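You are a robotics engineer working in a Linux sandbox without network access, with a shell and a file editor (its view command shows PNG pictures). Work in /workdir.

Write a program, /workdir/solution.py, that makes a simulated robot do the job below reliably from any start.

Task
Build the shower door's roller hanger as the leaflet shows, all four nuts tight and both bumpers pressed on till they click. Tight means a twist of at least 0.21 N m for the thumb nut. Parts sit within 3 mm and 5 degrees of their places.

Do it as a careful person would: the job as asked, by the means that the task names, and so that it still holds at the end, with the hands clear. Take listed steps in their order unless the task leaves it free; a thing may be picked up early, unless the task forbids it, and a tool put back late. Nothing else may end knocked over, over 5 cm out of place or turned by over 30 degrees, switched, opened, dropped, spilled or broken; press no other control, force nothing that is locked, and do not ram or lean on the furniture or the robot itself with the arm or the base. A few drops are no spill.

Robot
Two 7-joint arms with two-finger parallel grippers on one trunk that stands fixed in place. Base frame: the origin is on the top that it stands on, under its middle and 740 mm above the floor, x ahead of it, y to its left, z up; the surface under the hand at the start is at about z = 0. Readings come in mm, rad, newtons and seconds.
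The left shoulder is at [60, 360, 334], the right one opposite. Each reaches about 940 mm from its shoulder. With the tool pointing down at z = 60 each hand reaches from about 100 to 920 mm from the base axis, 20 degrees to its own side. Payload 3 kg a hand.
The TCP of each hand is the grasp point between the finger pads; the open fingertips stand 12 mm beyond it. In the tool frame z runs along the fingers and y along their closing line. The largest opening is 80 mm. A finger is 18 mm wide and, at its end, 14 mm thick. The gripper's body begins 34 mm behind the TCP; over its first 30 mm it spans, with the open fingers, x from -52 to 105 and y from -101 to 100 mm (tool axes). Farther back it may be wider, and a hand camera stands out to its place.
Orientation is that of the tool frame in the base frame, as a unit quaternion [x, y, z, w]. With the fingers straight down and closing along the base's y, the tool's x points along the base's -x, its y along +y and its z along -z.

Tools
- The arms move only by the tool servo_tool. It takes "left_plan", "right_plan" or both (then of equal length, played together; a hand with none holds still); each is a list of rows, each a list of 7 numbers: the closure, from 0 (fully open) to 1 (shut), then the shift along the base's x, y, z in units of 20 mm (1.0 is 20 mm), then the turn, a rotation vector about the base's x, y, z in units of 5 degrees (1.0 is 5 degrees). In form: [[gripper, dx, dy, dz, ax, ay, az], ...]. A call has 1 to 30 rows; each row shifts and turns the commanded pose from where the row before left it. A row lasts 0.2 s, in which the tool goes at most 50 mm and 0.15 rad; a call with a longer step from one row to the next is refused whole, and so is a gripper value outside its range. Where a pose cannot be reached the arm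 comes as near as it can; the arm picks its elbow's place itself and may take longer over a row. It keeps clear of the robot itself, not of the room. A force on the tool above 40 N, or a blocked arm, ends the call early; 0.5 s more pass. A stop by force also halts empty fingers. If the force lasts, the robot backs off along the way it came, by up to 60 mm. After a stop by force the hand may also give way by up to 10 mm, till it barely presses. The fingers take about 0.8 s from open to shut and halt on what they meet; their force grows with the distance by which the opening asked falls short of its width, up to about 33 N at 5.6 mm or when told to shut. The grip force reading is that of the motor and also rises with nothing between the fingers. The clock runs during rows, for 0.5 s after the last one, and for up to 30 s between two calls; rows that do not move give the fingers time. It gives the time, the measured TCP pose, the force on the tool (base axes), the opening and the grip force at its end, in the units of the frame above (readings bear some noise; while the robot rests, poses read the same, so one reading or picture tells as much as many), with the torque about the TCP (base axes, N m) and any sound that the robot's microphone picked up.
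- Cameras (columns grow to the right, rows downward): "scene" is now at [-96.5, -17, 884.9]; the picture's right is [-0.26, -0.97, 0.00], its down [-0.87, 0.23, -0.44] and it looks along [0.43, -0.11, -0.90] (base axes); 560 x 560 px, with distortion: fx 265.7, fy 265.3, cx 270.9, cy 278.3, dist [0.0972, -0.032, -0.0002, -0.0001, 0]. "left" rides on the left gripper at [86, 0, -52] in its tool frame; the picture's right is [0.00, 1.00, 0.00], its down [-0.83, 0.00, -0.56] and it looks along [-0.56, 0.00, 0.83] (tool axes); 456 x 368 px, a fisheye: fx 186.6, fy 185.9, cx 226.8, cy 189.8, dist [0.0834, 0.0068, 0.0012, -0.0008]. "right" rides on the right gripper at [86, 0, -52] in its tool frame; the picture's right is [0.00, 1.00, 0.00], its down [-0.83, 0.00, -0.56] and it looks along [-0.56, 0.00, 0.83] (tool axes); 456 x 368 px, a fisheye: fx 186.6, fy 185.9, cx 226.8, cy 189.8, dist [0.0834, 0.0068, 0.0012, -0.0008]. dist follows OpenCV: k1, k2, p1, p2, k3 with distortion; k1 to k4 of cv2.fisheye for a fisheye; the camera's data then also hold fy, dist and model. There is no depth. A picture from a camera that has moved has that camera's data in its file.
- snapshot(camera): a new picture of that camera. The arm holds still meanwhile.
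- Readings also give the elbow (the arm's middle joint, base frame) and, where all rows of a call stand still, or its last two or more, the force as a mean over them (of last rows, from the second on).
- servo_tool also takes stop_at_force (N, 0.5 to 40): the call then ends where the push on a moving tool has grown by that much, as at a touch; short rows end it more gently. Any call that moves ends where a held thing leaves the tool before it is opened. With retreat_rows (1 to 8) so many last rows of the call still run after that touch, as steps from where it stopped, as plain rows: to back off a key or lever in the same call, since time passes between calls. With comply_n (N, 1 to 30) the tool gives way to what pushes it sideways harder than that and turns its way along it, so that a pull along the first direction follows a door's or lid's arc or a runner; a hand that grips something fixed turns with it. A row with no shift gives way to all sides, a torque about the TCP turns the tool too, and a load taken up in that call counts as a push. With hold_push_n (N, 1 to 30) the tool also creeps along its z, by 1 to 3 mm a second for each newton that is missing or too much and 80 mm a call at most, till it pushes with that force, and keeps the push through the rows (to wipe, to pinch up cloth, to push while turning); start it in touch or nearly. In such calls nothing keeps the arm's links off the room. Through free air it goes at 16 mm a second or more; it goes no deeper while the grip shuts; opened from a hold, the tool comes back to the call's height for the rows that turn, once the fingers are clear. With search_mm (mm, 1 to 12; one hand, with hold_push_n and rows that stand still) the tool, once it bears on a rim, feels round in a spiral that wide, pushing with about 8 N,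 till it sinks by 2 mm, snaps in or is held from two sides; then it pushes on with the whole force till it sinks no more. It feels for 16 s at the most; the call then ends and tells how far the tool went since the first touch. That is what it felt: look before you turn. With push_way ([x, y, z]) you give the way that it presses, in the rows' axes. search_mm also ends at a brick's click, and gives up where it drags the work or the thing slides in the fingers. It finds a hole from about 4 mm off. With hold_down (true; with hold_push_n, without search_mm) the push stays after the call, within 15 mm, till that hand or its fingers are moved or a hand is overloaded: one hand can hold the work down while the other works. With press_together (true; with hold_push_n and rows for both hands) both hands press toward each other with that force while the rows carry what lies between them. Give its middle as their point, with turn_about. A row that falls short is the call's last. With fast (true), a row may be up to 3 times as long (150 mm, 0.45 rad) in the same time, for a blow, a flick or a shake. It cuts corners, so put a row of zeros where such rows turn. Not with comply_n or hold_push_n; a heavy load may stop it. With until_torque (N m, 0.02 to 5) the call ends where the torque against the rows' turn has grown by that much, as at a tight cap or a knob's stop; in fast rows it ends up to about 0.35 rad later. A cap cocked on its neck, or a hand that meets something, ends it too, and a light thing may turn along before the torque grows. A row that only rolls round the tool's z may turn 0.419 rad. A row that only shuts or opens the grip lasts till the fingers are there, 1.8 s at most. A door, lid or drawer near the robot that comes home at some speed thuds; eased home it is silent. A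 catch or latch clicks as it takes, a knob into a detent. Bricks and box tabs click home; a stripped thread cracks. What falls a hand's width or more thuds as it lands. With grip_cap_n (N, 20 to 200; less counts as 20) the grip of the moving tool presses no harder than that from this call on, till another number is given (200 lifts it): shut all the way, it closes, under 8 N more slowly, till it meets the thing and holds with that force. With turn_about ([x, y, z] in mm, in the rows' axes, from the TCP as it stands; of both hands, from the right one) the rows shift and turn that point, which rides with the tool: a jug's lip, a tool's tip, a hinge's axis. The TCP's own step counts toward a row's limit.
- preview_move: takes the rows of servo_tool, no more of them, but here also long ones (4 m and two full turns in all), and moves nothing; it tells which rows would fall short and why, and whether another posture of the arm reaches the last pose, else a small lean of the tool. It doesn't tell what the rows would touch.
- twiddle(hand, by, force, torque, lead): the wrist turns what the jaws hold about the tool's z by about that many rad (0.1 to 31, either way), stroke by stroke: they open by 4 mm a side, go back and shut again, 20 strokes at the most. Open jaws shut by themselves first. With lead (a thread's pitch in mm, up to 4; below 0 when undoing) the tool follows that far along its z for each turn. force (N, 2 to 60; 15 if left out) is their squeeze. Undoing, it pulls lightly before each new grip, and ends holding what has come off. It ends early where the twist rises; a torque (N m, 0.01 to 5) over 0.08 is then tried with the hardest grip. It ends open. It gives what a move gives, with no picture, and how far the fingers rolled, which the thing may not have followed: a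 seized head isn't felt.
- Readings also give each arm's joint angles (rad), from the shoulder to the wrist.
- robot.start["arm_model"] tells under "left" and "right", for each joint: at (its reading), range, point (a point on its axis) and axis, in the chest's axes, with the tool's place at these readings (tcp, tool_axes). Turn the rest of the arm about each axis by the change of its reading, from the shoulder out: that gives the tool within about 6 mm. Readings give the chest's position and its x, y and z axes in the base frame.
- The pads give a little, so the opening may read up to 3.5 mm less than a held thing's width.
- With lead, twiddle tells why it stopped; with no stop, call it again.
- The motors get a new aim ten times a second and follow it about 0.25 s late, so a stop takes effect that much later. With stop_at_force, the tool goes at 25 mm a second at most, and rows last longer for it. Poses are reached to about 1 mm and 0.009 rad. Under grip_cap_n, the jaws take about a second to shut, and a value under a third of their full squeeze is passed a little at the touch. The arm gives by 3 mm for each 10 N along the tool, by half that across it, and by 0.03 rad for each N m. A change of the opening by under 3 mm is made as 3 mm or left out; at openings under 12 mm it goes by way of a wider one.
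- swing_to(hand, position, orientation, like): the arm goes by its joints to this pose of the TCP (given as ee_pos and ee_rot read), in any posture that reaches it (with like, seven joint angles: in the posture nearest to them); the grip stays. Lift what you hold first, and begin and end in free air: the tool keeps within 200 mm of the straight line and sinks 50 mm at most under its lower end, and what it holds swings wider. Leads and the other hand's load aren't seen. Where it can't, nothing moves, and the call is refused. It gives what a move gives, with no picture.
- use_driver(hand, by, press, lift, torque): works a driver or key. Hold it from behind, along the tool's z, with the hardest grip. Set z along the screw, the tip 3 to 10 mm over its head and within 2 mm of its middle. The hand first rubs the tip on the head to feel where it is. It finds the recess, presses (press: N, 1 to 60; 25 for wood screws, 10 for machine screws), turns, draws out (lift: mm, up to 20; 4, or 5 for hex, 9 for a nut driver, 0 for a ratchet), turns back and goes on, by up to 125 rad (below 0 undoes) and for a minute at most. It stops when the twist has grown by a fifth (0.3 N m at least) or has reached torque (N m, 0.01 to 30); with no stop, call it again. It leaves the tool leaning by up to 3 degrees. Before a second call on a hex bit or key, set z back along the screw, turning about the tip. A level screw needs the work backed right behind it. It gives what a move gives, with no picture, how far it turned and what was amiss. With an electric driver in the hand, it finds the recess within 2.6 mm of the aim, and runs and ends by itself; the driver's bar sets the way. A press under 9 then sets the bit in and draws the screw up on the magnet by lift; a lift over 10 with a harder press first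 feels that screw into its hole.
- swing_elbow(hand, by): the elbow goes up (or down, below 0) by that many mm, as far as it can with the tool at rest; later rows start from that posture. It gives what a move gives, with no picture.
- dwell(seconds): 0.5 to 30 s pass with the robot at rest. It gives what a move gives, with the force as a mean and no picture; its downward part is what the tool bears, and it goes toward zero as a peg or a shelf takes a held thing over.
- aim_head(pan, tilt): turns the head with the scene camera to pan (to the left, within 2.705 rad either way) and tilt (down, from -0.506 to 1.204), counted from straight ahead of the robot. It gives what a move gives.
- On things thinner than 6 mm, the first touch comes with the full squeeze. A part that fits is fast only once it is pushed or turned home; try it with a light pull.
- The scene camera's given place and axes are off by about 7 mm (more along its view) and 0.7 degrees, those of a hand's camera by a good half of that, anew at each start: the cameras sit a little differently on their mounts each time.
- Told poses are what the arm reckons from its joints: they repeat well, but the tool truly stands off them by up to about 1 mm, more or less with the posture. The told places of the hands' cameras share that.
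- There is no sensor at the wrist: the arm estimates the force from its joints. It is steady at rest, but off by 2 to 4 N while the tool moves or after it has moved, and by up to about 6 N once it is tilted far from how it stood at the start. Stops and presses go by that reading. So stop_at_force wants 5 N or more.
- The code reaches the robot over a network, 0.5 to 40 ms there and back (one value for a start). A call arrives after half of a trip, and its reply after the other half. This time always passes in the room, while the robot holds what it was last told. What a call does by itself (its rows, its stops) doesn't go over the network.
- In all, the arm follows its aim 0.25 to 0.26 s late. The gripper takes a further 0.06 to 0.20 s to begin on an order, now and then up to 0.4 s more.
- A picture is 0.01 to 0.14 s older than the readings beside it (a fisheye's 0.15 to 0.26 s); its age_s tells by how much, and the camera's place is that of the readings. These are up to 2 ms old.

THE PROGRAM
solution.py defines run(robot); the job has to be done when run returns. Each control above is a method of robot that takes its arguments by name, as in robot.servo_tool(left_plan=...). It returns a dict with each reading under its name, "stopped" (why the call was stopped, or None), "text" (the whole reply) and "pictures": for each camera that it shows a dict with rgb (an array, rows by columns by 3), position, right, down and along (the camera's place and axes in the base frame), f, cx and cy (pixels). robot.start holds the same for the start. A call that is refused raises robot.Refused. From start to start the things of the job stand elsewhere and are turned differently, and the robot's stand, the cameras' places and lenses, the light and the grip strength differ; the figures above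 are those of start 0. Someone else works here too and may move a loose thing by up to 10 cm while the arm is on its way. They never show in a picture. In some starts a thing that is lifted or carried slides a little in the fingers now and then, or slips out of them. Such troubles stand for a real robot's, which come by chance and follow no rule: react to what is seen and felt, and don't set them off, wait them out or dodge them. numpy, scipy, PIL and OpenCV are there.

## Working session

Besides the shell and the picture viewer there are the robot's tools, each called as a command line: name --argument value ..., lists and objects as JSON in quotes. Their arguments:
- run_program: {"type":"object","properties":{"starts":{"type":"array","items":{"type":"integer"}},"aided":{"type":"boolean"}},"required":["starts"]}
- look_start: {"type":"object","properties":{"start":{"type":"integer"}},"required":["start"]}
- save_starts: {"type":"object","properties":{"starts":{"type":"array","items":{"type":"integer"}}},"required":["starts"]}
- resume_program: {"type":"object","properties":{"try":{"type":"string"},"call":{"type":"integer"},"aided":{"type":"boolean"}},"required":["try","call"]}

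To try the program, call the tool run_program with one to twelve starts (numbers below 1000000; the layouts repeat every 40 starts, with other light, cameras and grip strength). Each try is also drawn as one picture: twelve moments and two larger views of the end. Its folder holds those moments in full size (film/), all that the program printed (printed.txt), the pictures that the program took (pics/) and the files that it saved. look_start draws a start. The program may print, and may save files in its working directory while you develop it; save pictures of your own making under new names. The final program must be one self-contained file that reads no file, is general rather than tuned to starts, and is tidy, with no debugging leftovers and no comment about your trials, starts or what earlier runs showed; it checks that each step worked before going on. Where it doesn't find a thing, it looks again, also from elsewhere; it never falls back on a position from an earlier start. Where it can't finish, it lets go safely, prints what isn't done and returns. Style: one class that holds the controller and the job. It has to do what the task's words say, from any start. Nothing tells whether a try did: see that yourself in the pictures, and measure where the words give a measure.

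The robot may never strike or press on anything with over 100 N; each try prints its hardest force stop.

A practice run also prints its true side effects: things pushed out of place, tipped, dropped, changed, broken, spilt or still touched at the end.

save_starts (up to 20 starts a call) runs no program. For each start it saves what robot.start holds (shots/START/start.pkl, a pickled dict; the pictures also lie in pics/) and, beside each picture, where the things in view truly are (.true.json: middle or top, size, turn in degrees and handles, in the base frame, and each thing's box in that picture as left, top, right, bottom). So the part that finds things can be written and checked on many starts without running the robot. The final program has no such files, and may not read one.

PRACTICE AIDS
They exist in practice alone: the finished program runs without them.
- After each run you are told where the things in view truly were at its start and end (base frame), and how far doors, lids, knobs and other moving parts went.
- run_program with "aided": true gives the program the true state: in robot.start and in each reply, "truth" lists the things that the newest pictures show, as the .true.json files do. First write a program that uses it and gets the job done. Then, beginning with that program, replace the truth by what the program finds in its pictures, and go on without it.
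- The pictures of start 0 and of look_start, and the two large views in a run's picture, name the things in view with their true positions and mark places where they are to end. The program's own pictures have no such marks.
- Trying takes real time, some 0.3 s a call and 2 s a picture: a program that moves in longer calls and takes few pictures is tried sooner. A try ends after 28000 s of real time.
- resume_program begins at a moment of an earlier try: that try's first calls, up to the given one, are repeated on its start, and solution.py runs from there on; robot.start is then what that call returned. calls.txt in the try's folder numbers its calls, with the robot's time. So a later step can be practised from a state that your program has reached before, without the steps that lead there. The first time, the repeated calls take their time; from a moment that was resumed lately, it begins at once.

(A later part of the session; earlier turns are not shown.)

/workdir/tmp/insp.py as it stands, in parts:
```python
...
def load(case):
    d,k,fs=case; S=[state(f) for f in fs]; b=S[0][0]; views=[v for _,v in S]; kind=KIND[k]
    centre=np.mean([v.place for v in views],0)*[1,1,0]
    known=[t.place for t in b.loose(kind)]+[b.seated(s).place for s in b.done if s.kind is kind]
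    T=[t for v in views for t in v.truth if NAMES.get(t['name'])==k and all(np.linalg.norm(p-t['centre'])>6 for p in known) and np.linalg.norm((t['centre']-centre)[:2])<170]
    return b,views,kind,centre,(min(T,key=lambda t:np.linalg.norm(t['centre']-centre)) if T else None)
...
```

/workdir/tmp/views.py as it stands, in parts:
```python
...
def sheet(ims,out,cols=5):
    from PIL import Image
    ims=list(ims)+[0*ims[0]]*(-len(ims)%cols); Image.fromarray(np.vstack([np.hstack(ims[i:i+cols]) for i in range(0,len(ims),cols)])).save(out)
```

run_program --starts '[130,131,133,135,136,137,138,140,141,142,143,144]' --aided false

```text
start 130: the program ran to its end; ended at 1183 s after 803 calls; force stops 0; side effects: none; picture: runs/030_start130/film.png
truly, at the start (base frame, mm): gasket strip middle [424.0, -251.0, 14.0], turned -96.0 degrees; clamp bar middle [494.0, -258.0, 15.0], turned -96.0 degrees; axle bush middle [302.0, 339.0, 10.0], turned -166.0 degrees; door roller middle [278.0, 481.0, 8.0], turned -23.0 degrees; thick washer middle [483.0, 209.0, 21.0], turned -71.0 degrees; pane sleeve middle [227.0, 381.0, 5.0], turned -58.0 degrees; axle bush middle [425.0, 60.0, 10.0], turned 63.0 degrees; door roller middle [198.0, 21.0, 8.0], turned -51.0 degrees; thick washer middle [503.0, 152.0, 21.0], turned -71.0 degrees; pane sleeve middle [373.0, 251.0, 5.0], turned 129.0 degrees; thumb nut middle [202.0, -151.0, 6.0], turned -170.0 degrees; thumb nut middle [141.0, -59.0, 6.0], turned -99.0 degrees; end bumper middle [268.0, -334.0, 9.0], turned -65.0 degrees; thumb nut middle [274.0, -133.0, 6.0], turned 92.0 degrees; thumb nut middle [220.0, -276.0, 6.0], turned -114.0 degrees; end bumper middle [453.0, 15.0, 9.0], turned -168.0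 degrees
truly, at the end (base frame, mm): gasket strip middle [296.0, 50.0, 10.0], turned -92.0 degrees; clamp bar middle [296.0, 50.0, 25.0], turned -92.0 degrees; door roller middle [353.0, -21.0, 19.0], turned -25.0 degrees; thick washer middle [356.0, 119.0, 30.0], turned -132.0 degrees; door roller middle [357.0, 119.0, 19.0], turned -7.0 degrees; thick washer middle [353.0, -21.0, 30.0], turned -74.0 degrees; thumb nut middle [353.0, -21.0, 39.0], turned 169.0 degrees; thumb nut middle [297.0, 95.0, 34.0], turned -106.0 degrees; end bumper middle [298.0, 153.0, 19.0], turned 93.0 degrees; thumb nut middle [357.0, 119.0, 39.0], turned 97.0 degrees; thumb nut middle [294.0, 6.0, 34.0], turned -173.0 degrees; end bumper middle [293.0, -52.0, 19.0], turned -123.0 degrees
The roller hanger is built.

start 131: the program ran to its end; ended at 1242 s after 865 calls; force stops 0; side effects: none; picture: runs/030_start131/film.png
truly, at the start (base frame, mm): gasket strip middle [369.0, -289.0, 14.0], turned -82.0 degrees; clamp bar middle [439.0, -279.0, 15.0], turned -82.0 degrees; axle bush middle [106.0, -21.0, 10.0], turned 59.0 degrees; door roller middle [341.0, 247.0, 8.0], turned -22.0 degrees; thick washer middle [437.0, 260.0, 21.0], turned -85.0 degrees; pane sleeve middle [296.0, 160.0, 5.0], turned 160.0 degrees; axle bush middle [255.0, 268.0, 10.0], turned -176.0 degrees; door roller middle [168.0, 203.0, 8.0], turned 103.0 degrees; thick washer middle [442.0, 201.0, 21.0], turned -85.0 degrees; pane sleeve middle [520.0, 343.0, 5.0], turned 57.0 degrees; thumb nut middle [236.0, -377.0, 6.0], turned 20.0 degrees; thumb nut middle [504.0, -180.0, 6.0], turned -77.0 degrees; end bumper middle [312.0, -310.0, 9.0], turned -100.0 degrees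; thumb nut middle [499.0, -338.0, 6.0], turned 175.0 degrees; thumb nut middle [36.0, -212.0, 6.0], turned 3.0 degrees; end bumper middle [293.0, -371.0, 9.0], turned 156.0 degrees
truly, at the end (base frame, mm): gasket strip middle [297.0, -50.0, 10.0], turned -91.0 degrees; clamp bar middle [297.0, -49.0, 25.0], turned -91.0 degrees; door roller middle [356.0, 19.0, 19.0], turned -13.0 degrees; thick washer middle [357.0, 20.0, 30.0], turned -27.0 degrees; door roller middle [356.0, -120.0, 19.0], turned 102.0 degrees; thick washer middle [355.0, -120.0, 30.0], turned -87.0 degrees; thumb nut middle [296.0, -95.0, 34.0], turned -129.0 degrees; thumb nut middle [355.0, -120.0, 39.0], turned -10.0 degrees; end bumper middle [298.0, 53.0, 19.0], turned 41.0 degrees; thumb nut middle [357.0, 20.0, 39.0], turned 170.0 degrees; thumb nut middle [297.0, -5.0, 34.0], turned -62.0 degrees; end bumper middle [296.0, -153.0, 19.0], turned 45.0 degrees
Trouble: the roller slipped out of the fingers.
The roller hanger is built.

start 133: the program ran to its end; ended at 1133 s after 777 calls; force stops 0; side effects: none; picture: runs/030_start133/film.png
truly, at the start (base frame, mm): gasket strip middle [468.0, -228.0, 14.0], turned -86.0 degrees; clamp bar middle [538.0, -224.0, 15.0], turned -86.0 degrees; axle bush middle [305.0, 273.0, 10.0], turned -50.0 degrees; door roller middle [212.0, -21.0, 8.0], turned 45.0 degrees; thick washer middle [402.0, 316.0, 21.0], turned -88.0 degrees; pane sleeve middle [423.0, 494.0, 5.0], turned -51.0 degrees; axle bush middle [215.0, 187.0, 10.0], turned 145.0 degrees; door roller middle [259.0, 372.0, 8.0], turned 5.0 degrees; thick washer middle [405.0, 256.0, 21.0], turned -88.0 degrees; thumb nut middle [403.0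, -186.0, 6.0], turned -170.0 degrees; thumb nut middle [210.0, -115.0, 6.0], turned 72.0 degrees; end bumper middle [443.0, -99.0, 9.0], turned 168.0 degrees; thumb nut middle [346.0, -287.0, 6.0], turned -138.0 degrees; thumb nut middle [441.0, 105.0, 6.0], turned 91.0 degrees; end bumper middle [415.0, -308.0, 9.0], turned -32.0 degrees; leaflet middle [633.0, 177.0, 133.0], turned -90.0 degrees
truly, at the end (base frame, mm): gasket strip middle [296.0, 50.0, 10.0], turned -92.0 degrees; clamp bar middle [296.0, 50.0, 25.0], turned -92.0 degrees; door roller middle [356.0, 119.0, 19.0], turned -16.0 degrees; thick washer middle [353.0, -21.0, 30.0], turned -120.0 degrees; door roller middle [353.0, -21.0, 19.0], turned 23.0 degrees; thick washer middle [357.0, 119.0, 30.0], turned -30.0 degrees; thumb nut middle [353.0, -21.0, 39.0], turned -127.0 degrees; thumb nut middle [297.0, 95.0, 34.0], turned 33.0 degrees; end bumper middle [299.0, 153.0, 19.0], turned -137.0 degrees; thumb nut middle [295.0, 5.0, 34.0], turned 107.0 degrees; thumb nut middle [357.0, 119.0, 39.0], turned 68.0 degrees; end bumper middle [293.0, -53.0, 19.0], turned -135.0 degrees
Trouble: the roller slipped out of the fingers.
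Trouble: the bumper slipped out of the fingers.
The roller hanger is built.

start 135: the program ran to its end; ended at 1040 s after 719 calls; force stops 0; side effects: none; picture: runs/030_start135/film.png
truly, at the start (base frame, mm): gasket strip middle [424.0, -349.0, 14.0], turned -101.0 degrees; clamp bar middle [493.0, -363.0, 15.0], turned -101.0 degrees; axle bush middle [228.0, 168.0, 10.0], turned -168.0 degrees; door roller middle [219.0, -7.0, 8.0], turned -25.0 degrees; thick washer middle [323.0, 187.0, 21.0], turned -96.0 degrees; pane sleeve middle [407.0, 251.0, 5.0], turned -10.0 degrees; axle bush middle [201.0, 288.0, 10.0], turned -5.0 degrees; door roller middle [202.0, -189.0, 8.0], turned 24.0 degrees; thick washer middle [316.0, 127.0, 21.0], turned -96.0 degrees; pane sleeve middle [528.0, -28.0, 5.0], turned -127.0 degrees; thumb nut middle [522.0, -127.0, 6.0], turned 114.0 degrees; thumb nut middle [207.0, 83.0, 6.0], turned -110.0 degrees; end bumper middle [284.0, -258.0, 9.0], turned -18.0 degrees; thumb nut middle [297.0, -206.0, 6.0], turned 177.0 degrees; thumb nut middle [475.0, -183.0, 6.0], turned -72.0 degrees; end bumper middle [314.0, -353.0, 9.0], turned 57.0 degrees
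truly, at the end (base frame, mm): gasket strip middle [295.0, -49.0, 10.0], turned -92.0 degrees; clamp bar middle [296.0, -50.0, 25.0], turned -92.0 degrees; door roller middle [356.0, 18.0, 19.0], turned 3.0 degrees; thick washer middle [352.0, -122.0, 30.0], turned -98.0 degrees; door roller middle [353.0, -121.0, 19.0], turned -22.0 degrees; thick washer middle [357.0, 18.0, 30.0], turned -98.0 degrees; thumb nut middle [294.0, -95.0, 34.0], turned 77.0 degrees; thumb nut middle [357.0, 18.0, 39.0], turned -49.0 degrees; end bumper middle [292.0, -153.0, 19.0], turned -137.0 degrees; thumb nut middle [297.0, -5.0, 34.0], turned 160.0 degrees; thumb nut middle [352.0, -121.0, 39.0], turned -73.0 degrees; end bumper middle [299.0, 53.0, 19.0], turned -74.0 degrees
The roller hanger is built.

start 136: the program ran to its end; ended at 1243 s after 884 calls; force stops 0; side effects: none; picture: runs/030_start136/film.png
truly, at the start (base frame, mm): gasket strip middle [337.0, -352.0, 14.0], turned -95.0 degrees; clamp bar middle [407.0, -359.0, 15.0], turned -95.0 degrees; axle bush middle [237.0, 297.0, 10.0], turned 137.0 degrees; door roller middle [271.0, 131.0, 8.0], turned -172.0 degrees; thick washer middle [551.0, 143.0, 21.0], turned -89.0 degrees; pane sleeve middle [137.0, 38.0, 5.0], turned 2.0 degrees; axle bush middle [272.0, 231.0, 10.0], turned -28.0 degrees; door roller middle [444.0, 226.0, 8.0], turned -11.0 degrees; thick washer middle [552.0, 83.0, 21.0], turned -89.0 degrees; pane sleeve middle [364.0, 378.0, 5.0], turned 61.0 degrees; thumb nut middle [376.0, -217.0, 6.0], turned 138.0 degrees; thumb nut middle [405.0, -487.0, 6.0], turned 15.0 degrees; end bumper middle [255.0, -396.0, 9.0], turned 69.0 degrees; thumb nut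 middle [182.0, -302.0, 6.0], turned -33.0 degrees; thumb nut middle [475.0, -227.0, 6.0], turned 28.0 degrees; end bumper middle [483.0, -357.0, 9.0], turned 138.0 degrees
truly, at the end (base frame, mm): gasket strip middle [297.0, -49.0, 10.0], turned -91.0 degrees; clamp bar middle [297.0, -50.0, 25.0], turned 88.0 degrees; door roller middle [355.0, -120.0, 19.0], turned -172.0 degrees; thick washer middle [357.0, 20.0, 30.0], turned -16.0 degrees; door roller middle [356.0, 20.0, 19.0], turned 63.0 degrees; thick washer middle [355.0, -120.0, 30.0], turned -90.0 degrees; thumb nut middle [354.0, -120.0, 39.0], turned -21.0 degrees; thumb nut middle [298.0, -4.0, 34.0], turned -71.0 degrees; end bumper middle [295.0, -152.0, 19.0], turned -156.0 degrees; thumb nut middle [296.0, -94.0, 34.0], turned -111.0 degrees; thumb nut middle [357.0, 20.0, 39.0], turned 8.0 degrees; end bumper middle [299.0, 54.0, 19.0], turned -9.0 degrees
Trouble: the bush slipped out of the fingers.
Trouble: the bush slipped out of the fingers.
The roller hanger is built.

start 137: the program ran to its end; ended at 1137 s after 783 calls; force stops 0; side effects: none; picture: runs/030_start137/film.png
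truly, at the start (base frame, mm): gasket strip middle [442.0, -352.0, 14.0], turned -81.0 degrees; clamp bar middle [511.0, -341.0, 15.0], turned -81.0 degrees; axle bush middle [482.0, -78.0, 10.0], turned -52.0 degrees; door roller middle [369.0, 293.0, 8.0], turned -35.0 degrees; thick washer middle [473.0, 167.0, 21.0], turned -85.0 degrees; pane sleeve middle [391.0, 107.0, 5.0], turned 128.0 degrees; axle bush middle [424.0, -26.0, 10.0], turned -155.0 degrees; door roller middle [217.0, 39.0, 8.0], turned 28.0 degrees; thick washer middle [479.0, 108.0, 21.0], turned -85.0 degrees; pane sleeve middle [231.0, 187.0, 5.0], turned 157.0 degrees; thumb nut middle [215.0, -334.0, 6.0], turned 86.0 degrees; thumb nut middle [273.0, -457.0, 6.0], turned 6.0 degrees; end bumper middle [168.0, -62.0, 9.0], turned -173.0 degrees; thumb nut middle [178.0, -138.0, 6.0], turned -57.0 degrees; thumb nut middle [283.0, -266.0, 6.0], turned -96.0 degrees; end bumper middle [211.0, -84.0, 9.0], turned -87.0 degrees
truly, at the end (base frame, mm): gasket strip middle [295.0, -46.0, 10.0], turned 88.0 degrees; clamp bar middle [294.0, -47.0, 25.0], turned -92.0 degrees; door roller middle [355.0, 22.0, 19.0], turned 38.0 degrees; thick washer middle [356.0, 21.0, 30.0], turned -71.0 degrees; door roller middle [351.0, -119.0, 19.0], turned 12.0 degrees; thick washer middle [351.0, -118.0, 30.0], turned -87.0 degrees; thumb nut middle [293.0, -91.0, 34.0], turned -80.0 degrees; thumb nut middle [296.0, -1.0, 34.0], turned -54.0 degrees; end bumper middle [298.0, 57.0, 19.0], turned -168.0 degrees; thumb nut middle [351.0, -118.0, 39.0], turned -80.0 degrees; thumb nut middle [356.0, 21.0, 39.0], turned -101.0 degrees; end bumper middle [291.0, -149.0, 19.0], turned -128.0 degrees
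The roller hanger is built.

start 138: the program ran to its end; ended at 1223 s after 848 calls; force stops 0; side effects: none; picture: runs/030_start138/film.png
truly, at the start (base frame, mm): gasket strip middle [336.0, -285.0, 14.0], turned -123.0 degrees; clamp bar middle [395.0, -323.0, 15.0], turned -123.0 degrees; axle bush middle [392.0, 443.0, 10.0], turned 85.0 degrees; door roller middle [176.0, 43.0, 8.0], turned 161.0 degrees; thick washer middle [418.0, 233.0, 21.0], turned -68.0 degrees; pane sleeve middle [510.0, 128.0, 5.0], turned 60.0 degrees; axle bush middle [241.0, 354.0, 10.0], turned -24.0 degrees; door roller middle [335.0, 273.0, 8.0], turned -125.0 degrees; thick washer middle [440.0, 177.0, 21.0], turned -68.0 degrees; thumb nut middle [515.0, -121.0, 6.0], turned -105.0 degrees; thumb nut middle [251.0, 114.0, 6.0], turned 144.0 degrees; end bumper middle [154.0, -169.0, 9.0], turned 178.0 degrees; thumb nut middle [184.0, -341.0, 6.0], turned -109.0 degrees; thumb nut middle [221.0, -110.0, 6.0], turned 84.0 degrees; end bumper middle [115.0, -109.0, 9.0], turned -103.0 degrees; leaflet middle [659.0, -36.0, 133.0], turned -90.0 degrees
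truly, at the end (base frame, mm): gasket strip middle [294.0, -47.0, 10.0], turned -91.0 degrees; clamp bar middle [295.0, -47.0, 25.0], turned -91.0 degrees; door roller middle [353.0, -117.0, 19.0], turned 160.0 degrees; thick washer middle [355.0, 22.0, 30.0], turned -9.0 degrees; door roller middle [355.0, 22.0, 19.0], turned -50.0 degrees; thick washer middle [353.0, -118.0, 30.0], turned -70.0 degrees; thumb nut middle [295.0, -2.0, 34.0], turned -154.0 degrees; thumb nut middle [355.0, 22.0, 39.0], turned -167.0 degrees; end bumper middle [296.0, 56.0, 19.0], turned -168.0 degrees; thumb nut middle [294.0, -92.0, 34.0], turned -175.0 degrees; thumb nut middle [353.0, -118.0, 39.0], turned 53.0 degrees; end bumper middle [293.0, -150.0, 19.0], turned -160.0 degrees
Trouble: the bumper slipped out of the fingers.
The roller hanger is built.

start 140: the program ran to its end; ended at 1103 s after 761 calls; force stops 0; side effects: none; picture: runs/030_start140/film.png
truly, at the start (base frame, mm): gasket strip middle [342.0, -439.0, 14.0], turned -96.0 degrees; clamp bar middle [412.0, -446.0, 15.0], turned -96.0 degrees; axle bush middle [286.0, 132.0, 10.0], turned -30.0 degrees; door roller middle [121.0, 162.0, 8.0], turned 36.0 degrees; thick washer middle [443.0, 137.0, 21.0], turned -118.0 degrees; pane sleeve middle [204.0, 117.0, 5.0], turned -91.0 degrees; axle bush middle [301.0, 353.0, 10.0], turned -81.0 degrees; door roller middle [307.0, 43.0, 8.0], turned -165.0 degrees; thick washer middle [414.0, 84.0, 21.0], turned -118.0 degrees; pane sleeve middle [127.0, -35.0, 5.0], turned 135.0 degrees; thumb nut middle [428.0, -145.0, 6.0], turned 31.0 degrees; thumb nut middle [433.0, -40.0, 6.0], turned -27.0 degrees; end bumper middle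 [415.0, -289.0, 9.0], turned 24.0 degrees; thumb nut middle [297.0, -316.0, 6.0], turned 84.0 degrees; thumb nut middle [160.0, -241.0, 6.0], turned 70.0 degrees; end bumper middle [501.0, -392.0, 9.0], turned 37.0 degrees
truly, at the end (base frame, mm): gasket strip middle [297.0, -149.0, 10.0], turned -92.0 degrees; clamp bar middle [297.0, -149.0, 25.0], turned 88.0 degrees; door roller middle [354.0, -220.0, 19.0], turned 20.0 degrees; thick washer middle [354.0, -219.0, 30.0], turned -121.0 degrees; door roller middle [357.0, -80.0, 19.0], turned 118.0 degrees; thick washer middle [357.0, -80.0, 30.0], turned -150.0 degrees; thumb nut middle [358.0, -80.0, 39.0], turned 12.0 degrees; thumb nut middle [354.0, -220.0, 39.0], turned -23.0 degrees; end bumper middle [299.0, -45.0, 19.0], turned 24.0 degrees; thumb nut middle [298.0, -103.0, 34.0], turned 28.0 degrees; thumb nut middle [295.0, -193.0, 34.0], turned 12.0 degrees; end bumper middle [294.0, -251.0, 19.0], turned -107.0 degrees
The roller hanger is built.

start 141: the program ran to its end; ended at 1327 s after 892 calls; force stops 0; side effects: none; picture: runs/030_start141/film.png
truly, at the start (base frame, mm): gasket strip middle [318.0, -145.0, 14.0], turned -87.0 degrees; clamp bar middle [388.0, -141.0, 15.0], turned -87.0 degrees; axle bush middle [514.0, 231.0, 10.0], turned 124.0 degrees; door roller middle [246.0, 370.0, 8.0], turned -64.0 degrees; thick washer middle [375.0, 404.0, 21.0], turned -76.0 degrees; pane sleeve middle [519.0, 445.0, 5.0], turned 88.0 degrees; axle bush middle [424.0, 104.0, 10.0], turned 52.0 degrees; door roller middle [317.0, 541.0, 8.0], turned 10.0 degrees; thick washer middle [390.0, 346.0, 21.0], turned -76.0 degrees; pane sleeve middle [569.0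, 539.0, 5.0], turned 99.0 degrees; thumb nut middle [253.0, -51.0, 6.0], turned 0.0 degrees; thumb nut middle [230.0, 155.0, 6.0], turned -146.0 degrees; end bumper middle [158.0, -124.0, 9.0], turned -122.0 degrees; thumb nut middle [463.0, -142.0, 6.0], turned -127.0 degrees; thumb nut middle [63.0, 110.0, 6.0], turned -129.0 degrees; end bumper middle [125.0, -16.0, 9.0], turned -18.0 degrees
truly, at the end (base frame, mm): gasket strip middle [297.0, 152.0, 10.0], turned -93.0 degrees; clamp bar middle [296.0, 152.0, 25.0], turned -92.0 degrees; door roller middle [353.0, 80.0, 19.0], turned 39.0 degrees; thick washer middle [352.0, 80.0, 30.0], turned -109.0 degrees; door roller middle [359.0, 219.0, 19.0], turned -51.0 degrees; thick washer middle [359.0, 219.0, 30.0], turned -18.0 degrees; thumb nut middle [352.0, 79.0, 39.0], turned -51.0 degrees; thumb nut middle [298.0, 197.0, 34.0], turned -159.0 degrees; end bumper middle [292.0, 49.0, 19.0], turned -96.0 degrees; thumb nut middle [358.0, 219.0, 39.0], turned -165.0 degrees; thumb nut middle [294.0, 107.0, 34.0], turned -140.0 degrees; end bumper middle [301.0, 255.0, 19.0], turned 114.0 degrees
Trouble: the bush slipped out of the fingers.
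Trouble: the bush slipped out of the fingers.
The roller hanger is built.

start 142: the program ran to its end; ended at 1817 s after 1524 calls; force stops 0; side effects: none; picture: runs/030_start142/film.png
truly, at the start (base frame, mm): gasket strip middle [98.0, -182.0, 14.0], turned -130.0 degrees; clamp bar middle [152.0, -227.0, 15.0], turned -130.0 degrees; axle bush middle [612.0, 268.0, 10.0], turned 26.0 degrees; door roller middle [505.0, 149.0, 8.0], turned -68.0 degrees; thick washer middle [438.0, 52.0, 21.0], turned -127.0 degrees; pane sleeve middle [454.0, 331.0, 5.0], turned 65.0 degrees; axle bush middle [182.0, 165.0, 10.0], turned -111.0 degrees; door roller middle [323.0, 138.0, 8.0], turned 118.0 degrees; thick washer middle [402.0, 4.0, 21.0], turned -127.0 degrees; pane sleeve middle [271.0, 365.0, 5.0], turned 144.0 degrees; thumb nut middle [6.0, -188.0, 6.0], turned -13.0 degrees; thumb nut middle [-12.0, -95.0, 6.0], turned -12.0 degrees; end bumper middle [29.0, -141.0, 9.0], turned 83.0 degrees; thumb nut middle [288.0, -76.0, 6.0], turned -129.0 degrees; thumb nut middle [-112.0, 60.0, 6.0], turned -105.0 degrees; end bumper middle [11.0, 142.0, 9.0], turned -126.0 degrees
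truly, at the end (base frame, mm): gasket strip middle [174.0, 42.0, 10.0], turned -138.0 degrees; clamp bar middle [174.0, 42.0, 25.0], turned -138.0 degrees; door roller middle [264.0, 46.0, 19.0], turned -87.0 degrees; door roller middle [160.0, -48.0, 19.0], turned 159.0 degrees; pane sleeve middle [140.0, 12.0, 17.0], turned 157.0 degrees; thumb nut middle [35.0, -253.0, 14.0], turned 78.0 degrees; thumb nut middle [207.0, 73.0, 34.0], turned -3.0 degrees; end bumper middle [-99.0, 223.0, 9.0], turned -165.0 degrees; thumb nut middle [265.0, 46.0, 39.0], turned 180.0 degrees; thumb nut middle [161.0, -48.0, 39.0], turned 84.0 degrees; end bumper middle [11.0, 142.0, 9.0], turned -126.0 degrees; hanger plate middle [196.0, 18.0, 22.0], turned -138.0 degrees
Trouble: the right nut (axle stud) does not go on.
Trouble: the right nut (axle stud) does not go on.
Trouble: the nut slipped out of the fingers.
Trouble: the nut slipped out of the fingers.
Trouble: no nut can be reached.
Trouble: no nut can be reached.
Trouble: no nut can be reached.
Trouble: it found no way there; nothing moved.
Trouble: it found no way there; nothing moved.
Trouble: it found no way there; nothing moved.
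Trouble: it found no way there; nothing moved.
Trouble: it found no way there; nothing moved.
Trouble: it found no way there; nothing moved.
Trouble: it found no way there; nothing moved.
Trouble: it found no way there; nothing moved.
Trouble: it found no way there; nothing moved.
Trouble: it found no way there; nothing moved.
Trouble: it found no way there; nothing moved.
Giving up: a step failed again and again. Not done: right nut (clamp studs), left bumper, right bumper.
The hands are not out of the way: it found no way there; nothing moved.

start 143: the program ran to its end; ended at 1159 s after 788 calls; force stops 0; side effects: none; picture: runs/030_start143/film.png
truly, at the start (base frame, mm): gasket strip middle [394.0, -166.0, 14.0], turned -100.0 degrees; clamp bar middle [463.0, -178.0, 15.0], turned -100.0 degrees; axle bush middle [476.0, 376.0, 10.0], turned 15.0 degrees; door roller middle [164.0, 125.0, 8.0], turned -58.0 degrees; thick washer middle [390.0, 357.0, 21.0], turned -121.0 degrees; pane sleeve middle [459.0, 108.0, 5.0], turned -41.0 degrees; axle bush middle [255.0, 284.0, 10.0], turned -144.0 degrees; door roller middle [272.0, 472.0, 8.0], turned 155.0 degrees; thick washer middle [359.0, 306.0, 21.0], turned -121.0 degrees; pane sleeve middle [477.0, 68.0, 5.0], turned -77.0 degrees; thumb nut middle [317.0, 208.0, 6.0], turned 21.0 degrees; thumb nut middle [205.0, -8.0, 6.0], turned 126.0 degrees; end bumper middle [213.0, -91.0, 9.0], turned -106.0 degrees; thumb nut middle [263.0, -248.0, 6.0], turned -31.0 degrees; thumb nut middle [306.0, -156.0, 6.0], turned 133.0 degrees; end bumper middle [447.0, -13.0, 9.0], turned 106.0 degrees
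truly, at the end (base frame, mm): gasket strip middle [294.0, 52.0, 10.0], turned -91.0 degrees; clamp bar middle [294.0, 51.0, 25.0], turned -91.0 degrees; door roller middle [355.0, 121.0, 19.0], turned 1.0 degrees; thick washer middle [353.0, -20.0, 30.0], turned -121.0 degrees; door roller middle [353.0, -20.0, 19.0], turned 154.0 degrees; thick washer middle [355.0, 120.0, 30.0], turned -107.0 degrees; thumb nut middle [355.0, 121.0, 39.0], turned 61.0 degrees; thumb nut middle [294.0, 6.0, 34.0], turned 95.0 degrees; end bumper middle [296.0, 154.0, 19.0], turned -49.0 degrees; thumb nut middle [295.0, 96.0, 34.0], turned -60.0 degrees; thumb nut middle [353.0, -19.0, 39.0], turned 99.0 degrees; end bumper middle [294.0, -52.0, 19.0], turned 104.0 degrees
The roller hanger is built.

start 144: the program ran to its end; ended at 1305 s after 870 calls; force stops 0; side effects: none; picture: runs/030_start144/film.png
truly, at the start (base frame, mm): gasket strip middle [323.0, -311.0, 14.0], turned -76.0 degrees; clamp bar middle [391.0, -294.0, 15.0], turned -76.0 degrees; axle bush middle [202.0, 259.0, 10.0], turned 178.0 degrees; door roller middle [407.0, 303.0, 8.0], turned 28.0 degrees; thick washer middle [403.0, 221.0, 21.0], turned -103.0 degrees; pane sleeve middle [438.0, -21.0, 5.0], turned -163.0 degrees; axle bush middle [433.0, 404.0, 10.0], turned -126.0 degrees; door roller middle [40.0, 188.0, 8.0], turned 10.0 degrees; thick washer middle [389.0, 163.0, 21.0], turned -103.0 degrees; pane sleeve middle [455.0, 107.0, 5.0], turned -172.0 degrees; thumb nut middle [239.0, 21.0, 6.0], turned -173.0 degrees; thumb nut middle [200.0, -359.0, 6.0], turned 92.0 degrees; end bumper middle [200.0, -128.0, 9.0], turned 103.0 degrees; thumb nut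 middle [185.0, -26.0, 6.0], turned 13.0 degrees; thumb nut middle [263.0, -456.0, 6.0], turned 64.0 degrees; end bumper middle [128.0, -211.0, 9.0], turned 175.0 degrees
truly, at the end (base frame, mm): gasket strip middle [296.0, -46.0, 10.0], turned -92.0 degrees; clamp bar middle [296.0, -46.0, 25.0], turned -92.0 degrees; door roller middle [357.0, 22.0, 19.0], turned 12.0 degrees; door roller middle [353.0, -118.0, 19.0], turned 24.0 degrees; thumb nut middle [357.0, 21.0, 39.0], turned 170.0 degrees; thumb nut middle [294.0, -91.0, 34.0], turned -54.0 degrees; end bumper middle [299.0, 56.0, 19.0], turned -41.0 degrees; thumb nut middle [352.0, -119.0, 39.0], turned 27.0 degrees; thumb nut middle [297.0, -2.0, 34.0], turned 27.0 degrees; end bumper middle [292.0, -149.0, 19.0], turned 45.0 degrees
The roller hanger is built.
```

View /workdir/runs/030_start142/film.png

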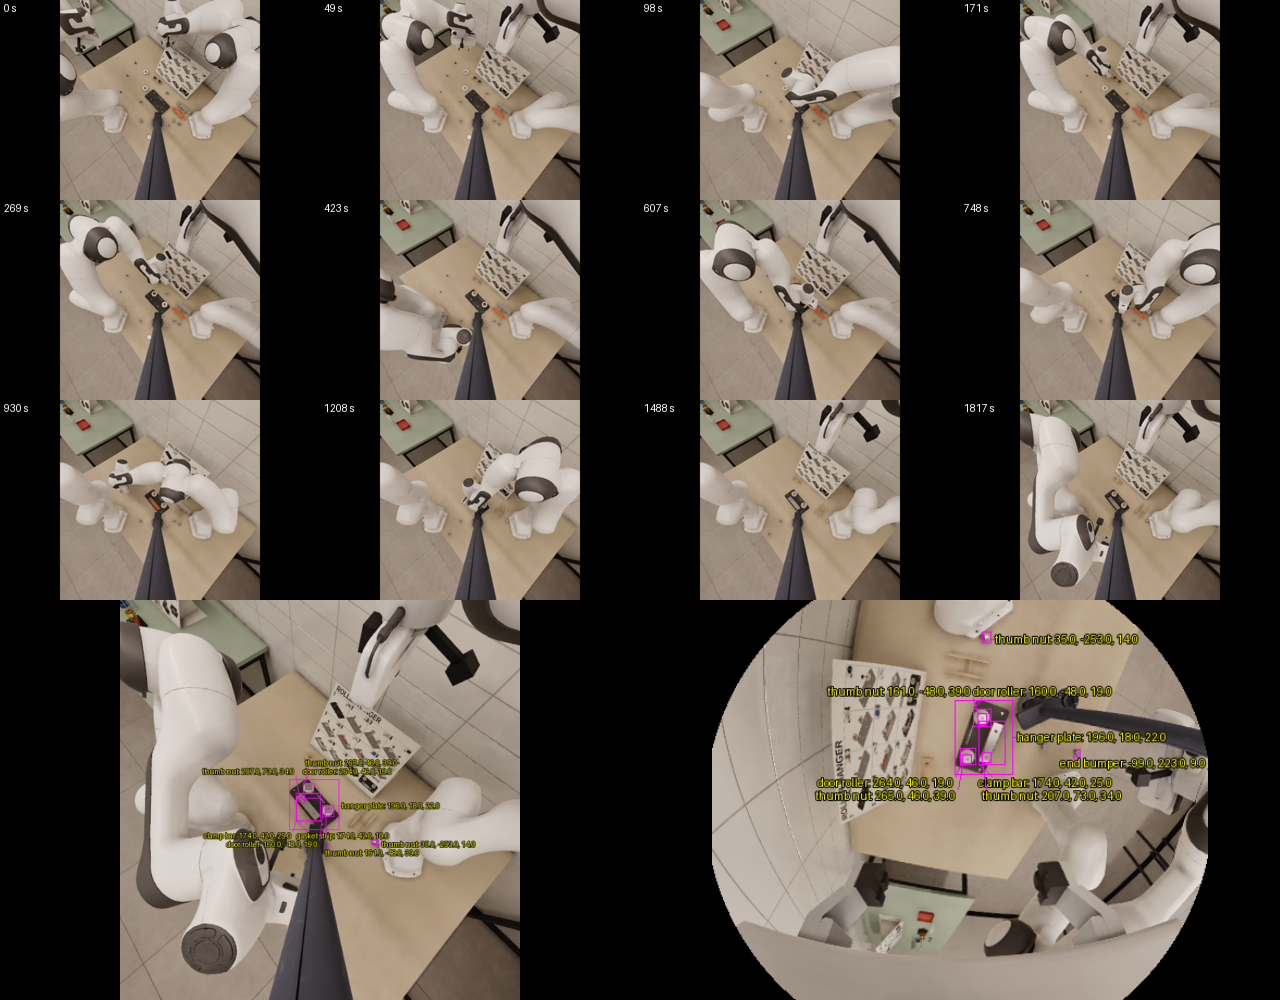

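```bash
cd /workdir && ls runs/030_start142 runs/030_start142/film; ls runs/030_start142/pics | wc -l; wc -l runs/030_start142/calls.txt; head -5 runs/030_start142/calls.txt | cut -c1-200; grep -v preview runs/030_start142/calls.txt | tail -60 | cut -c1-200; ls -d runs/*start22 runs/*start62 runs/*start102 2>/dev/null
```

```text
runs/030_start142:
calls.txt
film
film.png
pics
printed.txt
solution.py

runs/030_start142/film:
00_0s.png
01_49s.png
02_98s.png
03_171s.png
04_269s.png
05_423s.png
06_607s.png
07_748s.png
08_930s.png
09_1208s.png
10_1488s.png
11_1817s.png
234
1512 runs/030_start142/calls.txt
1 0.7 s servo_tool
2 1.9 s servo_tool
3 2.4 s preview_move
4 3.7 s servo_tool
5 4.8 s servo_tool
1328 1664.6 s servo_tool
1329 1665.3 s servo_tool
1330 1666.3 s dwell
1331 1666.3 s snapshot
1333 1669.2 s servo_tool
1334 1670.4 s servo_tool
1335 1671.2 s swing_elbow
1336 1672.4 s servo_tool
1337 1673.4 s swing_elbow
1338 1674.5 s servo_tool
1339 1675.8 s swing_elbow
1340 1676.7 s servo_tool
1342 1706.2 s servo_tool
1343 1707.3 s servo_tool
1344 1708.4 s servo_tool
1345 1709.5 s servo_tool
1346 1710.3 s servo_tool
1347 1711.3 s dwell
1348 1711.3 s snapshot
1355 1715.2 s servo_tool
1356 1716.3 s servo_tool
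1357 1717.6 s servo_tool
1358 1718.7 s servo_tool
1359 1719.5 s servo_tool
1377 1722.8 s servo_tool
1379 1729.4 s servo_tool
1380 1730.5 s servo_tool
1381 1731.5 s dwell
1382 1731.6 s snapshot
1384 1733.5 s servo_tool
1385 1734.5 s dwell
1386 1734.6 s snapshot
1388 1737.0 s servo_tool
1389 1738.0 s dwell
1390 1738.0 s snapshot
1392 1752.0 s servo_tool
1393 1753.4 s servo_tool
1416 1761.5 s servo_tool
1417 1762.8 s servo_tool
1418 1763.8 s dwell
1419 1763.9 s snapshot
1421 1766.9 s servo_tool
1422 1767.9 s dwell
1423 1767.9 s snapshot
1425 1775.5 s servo_tool
1426 1776.2 s servo_tool
1427 1777.2 s dwell
1428 1777.2 s snapshot
1435 1787.6 s servo_tool
1442 1790.4 s servo_tool
1449 1793.4 s servo_tool
1456 1796.2 s servo_tool
1463 1799.0 s servo_tool
1470 1801.7 s servo_tool
1477 1804.4 s servo_tool
1484 1807.3 s servo_tool
1491 1810.0 s servo_tool
1498 1812.8 s servo_tool
1505 1815.6 s servo_tool
1512 1816.8 s servo_tool
runs/013_start62
runs/019_start22
runs/020_start22
runs/023_start22
runs/024_start22
runs/025_start22
```

```bash
cd /workdir && ls runs/030_start142/pics | head -6; cat runs/030_start142/pics/$(ls runs/030_start142/pics | grep json | sed -n 5p) | head -c 700; echo; python3 - <<'EOF'
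import json,glob,numpy as np
d='runs/030_start142/'
snaps=[l.split() for l in open(d+'calls.txt') if 'snapshot' in l]
fs=sorted(glob.glob(d+'pics/*.json'))
print(len(snaps),len(fs))
fs=fs[-len(snaps):]
for s,f in zip(snaps,fs):
    j=json.load(open(f)); p=j.get('position') or j
    print(s[0],s[1],f.split('/')[-1][:-5],np.round(p).astype(int),end=' | ')
EOF
```

```text
000_left.json
000_left.png
000_right.json
000_right.png
000_scene.json
000_scene.png
{"position": [192.2, 106.8, 161.7], "right": [1.0, -0.0038, -0.0008], "down": [-0.0027, -0.8266, 0.5628], "along": [-0.0028, -0.5628, -0.8266], "f": 186.6, "cx": 226.8, "cy": 189.8, "fy": 185.9, "dist": [0.0834, 0.0068, 0.0012, -0.0008], "model": "fisheye", "age_s": 0.225}
114 117
12 13.1 014_left [155  70 163] | 16 17.9 019_left [192 107 162] | 20 22.3 023_left [226  -7 162] | 24 27.0 028_left [242  81 261] | 28 35.1 034_left [-80  81 261] | 33 45.3 040_left [319 400 260] | 37 50.0 045_left [560 159 261] | 42 59.4 051_left [  1 560 261] | 46 65.8 056_left [559 560 261] | 56 77.3 068_right [ 67 -58 163] | 64 83.9 077_right [199 -72 162] | 72 90.6 086_right [324  21 162] | 80 98.0 096_right [160 -82 261] | 86 103.4 1009_left [-11 -95 148] | 99 116.2 1020_left [344 185 159] | 106 124.4 1026_left [361 160 148] | 116 137.1 1037_right [338  76 114] | 126 151.8 103_right [182  79 118] | 135 162.2 1051_right [248  -4 142] | 139 166.8 1154_right [143  14 142] | 148 178.5 1160_right [ 28  54 147] | 156 188.0 1167_right [  9 130 191] | 167 202.8 1172_right [104  31 190] | 183 218.9 1179_right [ 46 -26 190] | 193 230.1 1185_right [242  82 191] | 203 243.0 118_right [309 -31 143] | 214 255.0 1190_right [116  26 190] | 223 264.3 1195_right [227 -55 190] | 227 267.4 1201_right [ 44 -25 191] | 235 277.6 1206_right [ 88 105 189] | 244 286.6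 1212_right [103  27 190] | 248 289.5 1217_right [ 80  79 231] | 252 292.4 1239_right [  80 -160  230] | 260 301.9 1246_right [239 240 230] | 314 402.4 1266_right [400   0 230] | 319 414.5 126_right [308 -30 143] | 331 433.4 1287_right [ -1 159 230] | 422 520.1 1311_right [400 480 232] | 428 526.3 1337_right [560 239 231] | 432 529.9 1348_right [ 82  -5 189] | 443 543.7 1354_right [ 50 129 190] | 521 618.9 1359_right [106  73 190] | 527 625.2 1365_right [258 -30 191] | 541 645.2 1370_right [204  98 191] | 562 666.3 1375_right [122 -12 190] | 566 668.2 1381_right [107  41 191] | 575 676.0 1389_right [ -3 126 190] | 580 681.4 138_left [527 269 118] | 585 686.2 1394_right [ 76 116 190] | 590 696.6 1399_right [ 79  80 230] | 604 710.8 1416_right [  79 -160  230] | 711 838.7 1450_left [106  33 190] | 725 857.3 1454_left [ 49 -24 190] | 736 870.8 1459_left [ 86 109 191] | 743 879.7 1488_left [103  25 191] | 747 884.3 1492_left [ 92 102 190] | 755 895.2 1497_left [-45  82 190] | 769 911.7 149_left [124  20 143] | 783 931.4 160_left [126  22 143] | 798 946.2 164_left [464 225 112] | 805 953.3 174_left [245 129 142] | 810 957.1 183_left [244 129 142] | 825 971.3 195_right [301  55 110] | 835 982.2 213_right [ 213 -128  142] | 849 1002.4 224_right [ 211 -130  141] | 860 1020.7 235_left [395 126 129] | 866 1026.9 247_left [224 118 143] | 870 1029.9 256_left [226 121 142] | 881 1043.8 260_left [343  65 128] | 890 1053.2 269_left [127  21 143] | 903 1073.8 279_left [124  21 142] | 921 1091.3 283_left [246  -3 114] | 928 1097.3 287_left [311  34 114] | 939 1123.3 296_left [245 130 142] | 948 1151.1 355_left [353  25 142] | 959 1166.8 360_left [-185  102  113] | 965 1172.9 373_left [127  20 143] | 976 1187.8 468_left [396 236 114] | 990 1201.2 474_left [397 235 117] | 1091 1321.9 478_left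 [440 247 114] | 1097 1328.8 489_left [245 -96 143] | 1104 1334.6 570_left [475 116 114] | 1109 1338.5 576_left [475 117 117] | 1115 1343.6 591_right [374  77 114] | 1121 1354.7 612_right [242 -95 142] | 1126 1358.7 616_right [235 -95 143] | 1131 1362.8 626_right [ 109 -109  190] | 1137 1373.0 631_right [240 -64 190] | 1142 1377.0 636_right [137  26 190] | 1148 1382.2 641_right [166 -77 121] | 1153 1391.6 656_right [ 85 -88 142] | 1174 1421.9 766_right [  95 -102  143] | 1181 1428.1 780_left [ 154 -116  120] | 1201 1478.2 791_left [237 100 143] | 1221 1526.8 798_left [240 102 142] | 1245 1561.0 803_left [411 410 111] | 1270 1598.0 811_left [170 150 143] | 1281 1610.5 825_left [168 150 142] | 1287 1615.2 840_right [356 281  68] | 1292 1618.7 855_right [285 149  74] | 1298 1629.5 862_right [302 140  70] | 1303 1633.7 867_right [275 156 111] | 1308 1637.5 882_right [216 -34 143] | 1314 1648.1 893_right [213 -35 143] | 1321 1654.1 907_left [ 211 -158  104] | 1326 1657.6 918_left [480 269  93] | 1331 1666.3 924_left [484 277  92] | 1348 1711.3 928_left [485 274 110] | 1382 1731.6 940_left [240 100 143] | 1386 1734.6 949_left [239 101 142] | 1390 1738.0 962_right [   6 -189  145] | 1419 1763.9 981_right [ 17 -72 190] | 1423 1767.9 988_right [ 123 -161  191] | 1428 1777.2 999_left [  73 -222  190] | 
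```

```bash
cd /workdir && cat > tmp/pics.py <<'EOF'
import json,glob,numpy as np,sys,cv2
d=sys.argv[1]+'/'
snaps=[l.split() for l in open(d+'calls.txt') if 'snapshot' in l]
fs=sorted(glob.glob(d+'pics/*.json'),key=lambda f:int(f.split('/')[-1].split('_')[0]))[-len(snaps):]
if len(sys.argv)==2:
    for s,f in zip(snaps,fs):
        j=json.load(open(f)); print('#'+s[0],int(float(s[1])),f.split('/')[-1].split('_')[1][0].upper(),*np.round(j['position']).astype(int),end=' | ')
else:
    T=[]
    for n in sys.argv[2:]:
        f=fs[[s[0] for s in snaps].index(n)]; im=cv2.imread(f[:-5]+'.png'); cv2.putText(im,n,(5,20),0,0.7,(0,255,255),2); T.append(im)
    while len(T)%3: T.append(0*T[0])
    cv2.imwrite('tmp/sheet.png',np.vstack([np.hstack(T[i:i+3]) for i in range(0,len(T),3)]))
EOF
python3 tmp/pics.py runs/030_start142
```

```text
#12 13 L 155 70 163 | #16 17 L 192 107 162 | #20 22 L 226 -7 162 | #24 27 L 242 81 261 | #28 35 L -80 81 261 | #33 45 L 319 400 260 | #37 50 L 560 159 261 | #42 59 L 1 560 261 | #46 65 L 559 560 261 | #56 77 R 67 -58 163 | #64 83 R 199 -72 162 | #72 90 R 324 21 162 | #80 98 R 160 -82 261 | #86 103 R 182 79 118 | #99 116 R 309 -31 143 | #106 124 R 308 -30 143 | #116 137 L 527 269 118 | #126 151 L 124 20 143 | #135 162 L 126 22 143 | #139 166 L 464 225 112 | #148 178 L 245 129 142 | #156 188 L 244 129 142 | #167 202 R 301 55 110 | #183 218 R 213 -128 142 | #193 230 R 211 -130 141 | #203 243 L 395 126 129 | #214 255 L 224 118 143 | #223 264 L 226 121 142 | #227 267 L 343 65 128 | #235 277 L 127 21 143 | #244 286 L 124 21 142 | #248 289 L 246 -3 114 | #252 292 L 311 34 114 | #260 301 L 245 130 142 | #314 402 L 353 25 142 | #319 414 L -185 102 113 | #331 433 L 127 20 143 | #422 520 L 396 236 114 | #428 526 L 397 235 117 | #432 529 L 440 247 114 | #443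 543 L 245 -96 143 | #521 618 L 475 116 114 | #527 625 L 475 117 117 | #541 645 R 374 77 114 | #562 666 R 242 -95 142 | #566 668 R 235 -95 143 | #575 676 R 109 -109 190 | #580 681 R 240 -64 190 | #585 686 R 137 26 190 | #590 696 R 166 -77 121 | #604 710 R 85 -88 142 | #711 838 R 95 -102 143 | #725 857 L 154 -116 120 | #736 870 L 237 100 143 | #743 879 L 240 102 142 | #747 884 L 411 410 111 | #755 895 L 170 150 143 | #769 911 L 168 150 142 | #783 931 R 356 281 68 | #798 946 R 285 149 74 | #805 953 R 302 140 70 | #810 957 R 275 156 111 | #825 971 R 216 -34 143 | #835 982 R 213 -35 143 | #849 1002 L 211 -158 104 | #860 1020 L 480 269 93 | #866 1026 L 484 277 92 | #870 1029 L 485 274 110 | #881 1043 L 240 100 143 | #890 1053 L 239 101 142 | #903 1073 R 6 -189 145 | #921 1091 R 17 -72 190 | #928 1097 R 123 -161 191 | #939 1123 L 73 -222 190 | #948 1151 L -11 -95 148 | #959 1166 L 344 185 159 | #965 1172 L 361 160 148 | #976 1187 R 338 76 114 | #990 1201 R 248 -4 142 | #1091 1321 R 143 14 142 | #1097 1328 R 28 54 147 | #1104 1334 R 9 130 191 | #1109 1338 R 104 31 190 | #1115 1343 R 46 -26 190 | #1121 1354 R 242 82 191 | #1126 1358 R 116 26 190 | #1131 1362 R 227 -55 190 | #1137 1373 R 44 -25 191 | #1142 1377 R 88 105 189 | #1148 1382 R 103 27 190 | #1153 1391 R 80 79 231 | #1174 1421 R 80 -160 230 | #1181 1428 R 239 240 230 | #1201 1478 R 400 0 230 | #1221 1526 R -1 159 230 | #1245 1561 R 400 480 232 | #1270 1598 R 560 239 231 | #1281 1610 R 82 -5 189 | #1287 1615 R 50 129 190 | #1292 1618 R 106 73 190 | #1298 1629 R 258 -30 191 | #1303 1633 R 204 98 191 | #1308 1637 R 122 -12 190 | #1314 1648 R 107 41 191 | #1321 1654 R -3 126 190 | #1326 1657 R 76 116 190 | #1331 1666 R 79 80 230 | #1348 1711 R 79 -160 230 | #1382 1731 L 106 33 190 | #1386 1734 L 49 -24 190 | #1390 1738 L 86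 109 191 | #1419 1763 L 103 25 191 | #1423 1767 L 92 102 190 | #1428 1777 L -45 82 190 | 
```

```bash
cd /workdir && python3 tmp/pics.py runs/030_start142 319 331 422 432 443 521 541 562 566 && cp tmp/sheet.png tmp/sheet1.png && python3 tmp/pics.py runs/030_start142 903 921 928 939 948 959 1091 1097 1348
```

```text
(no output)
```

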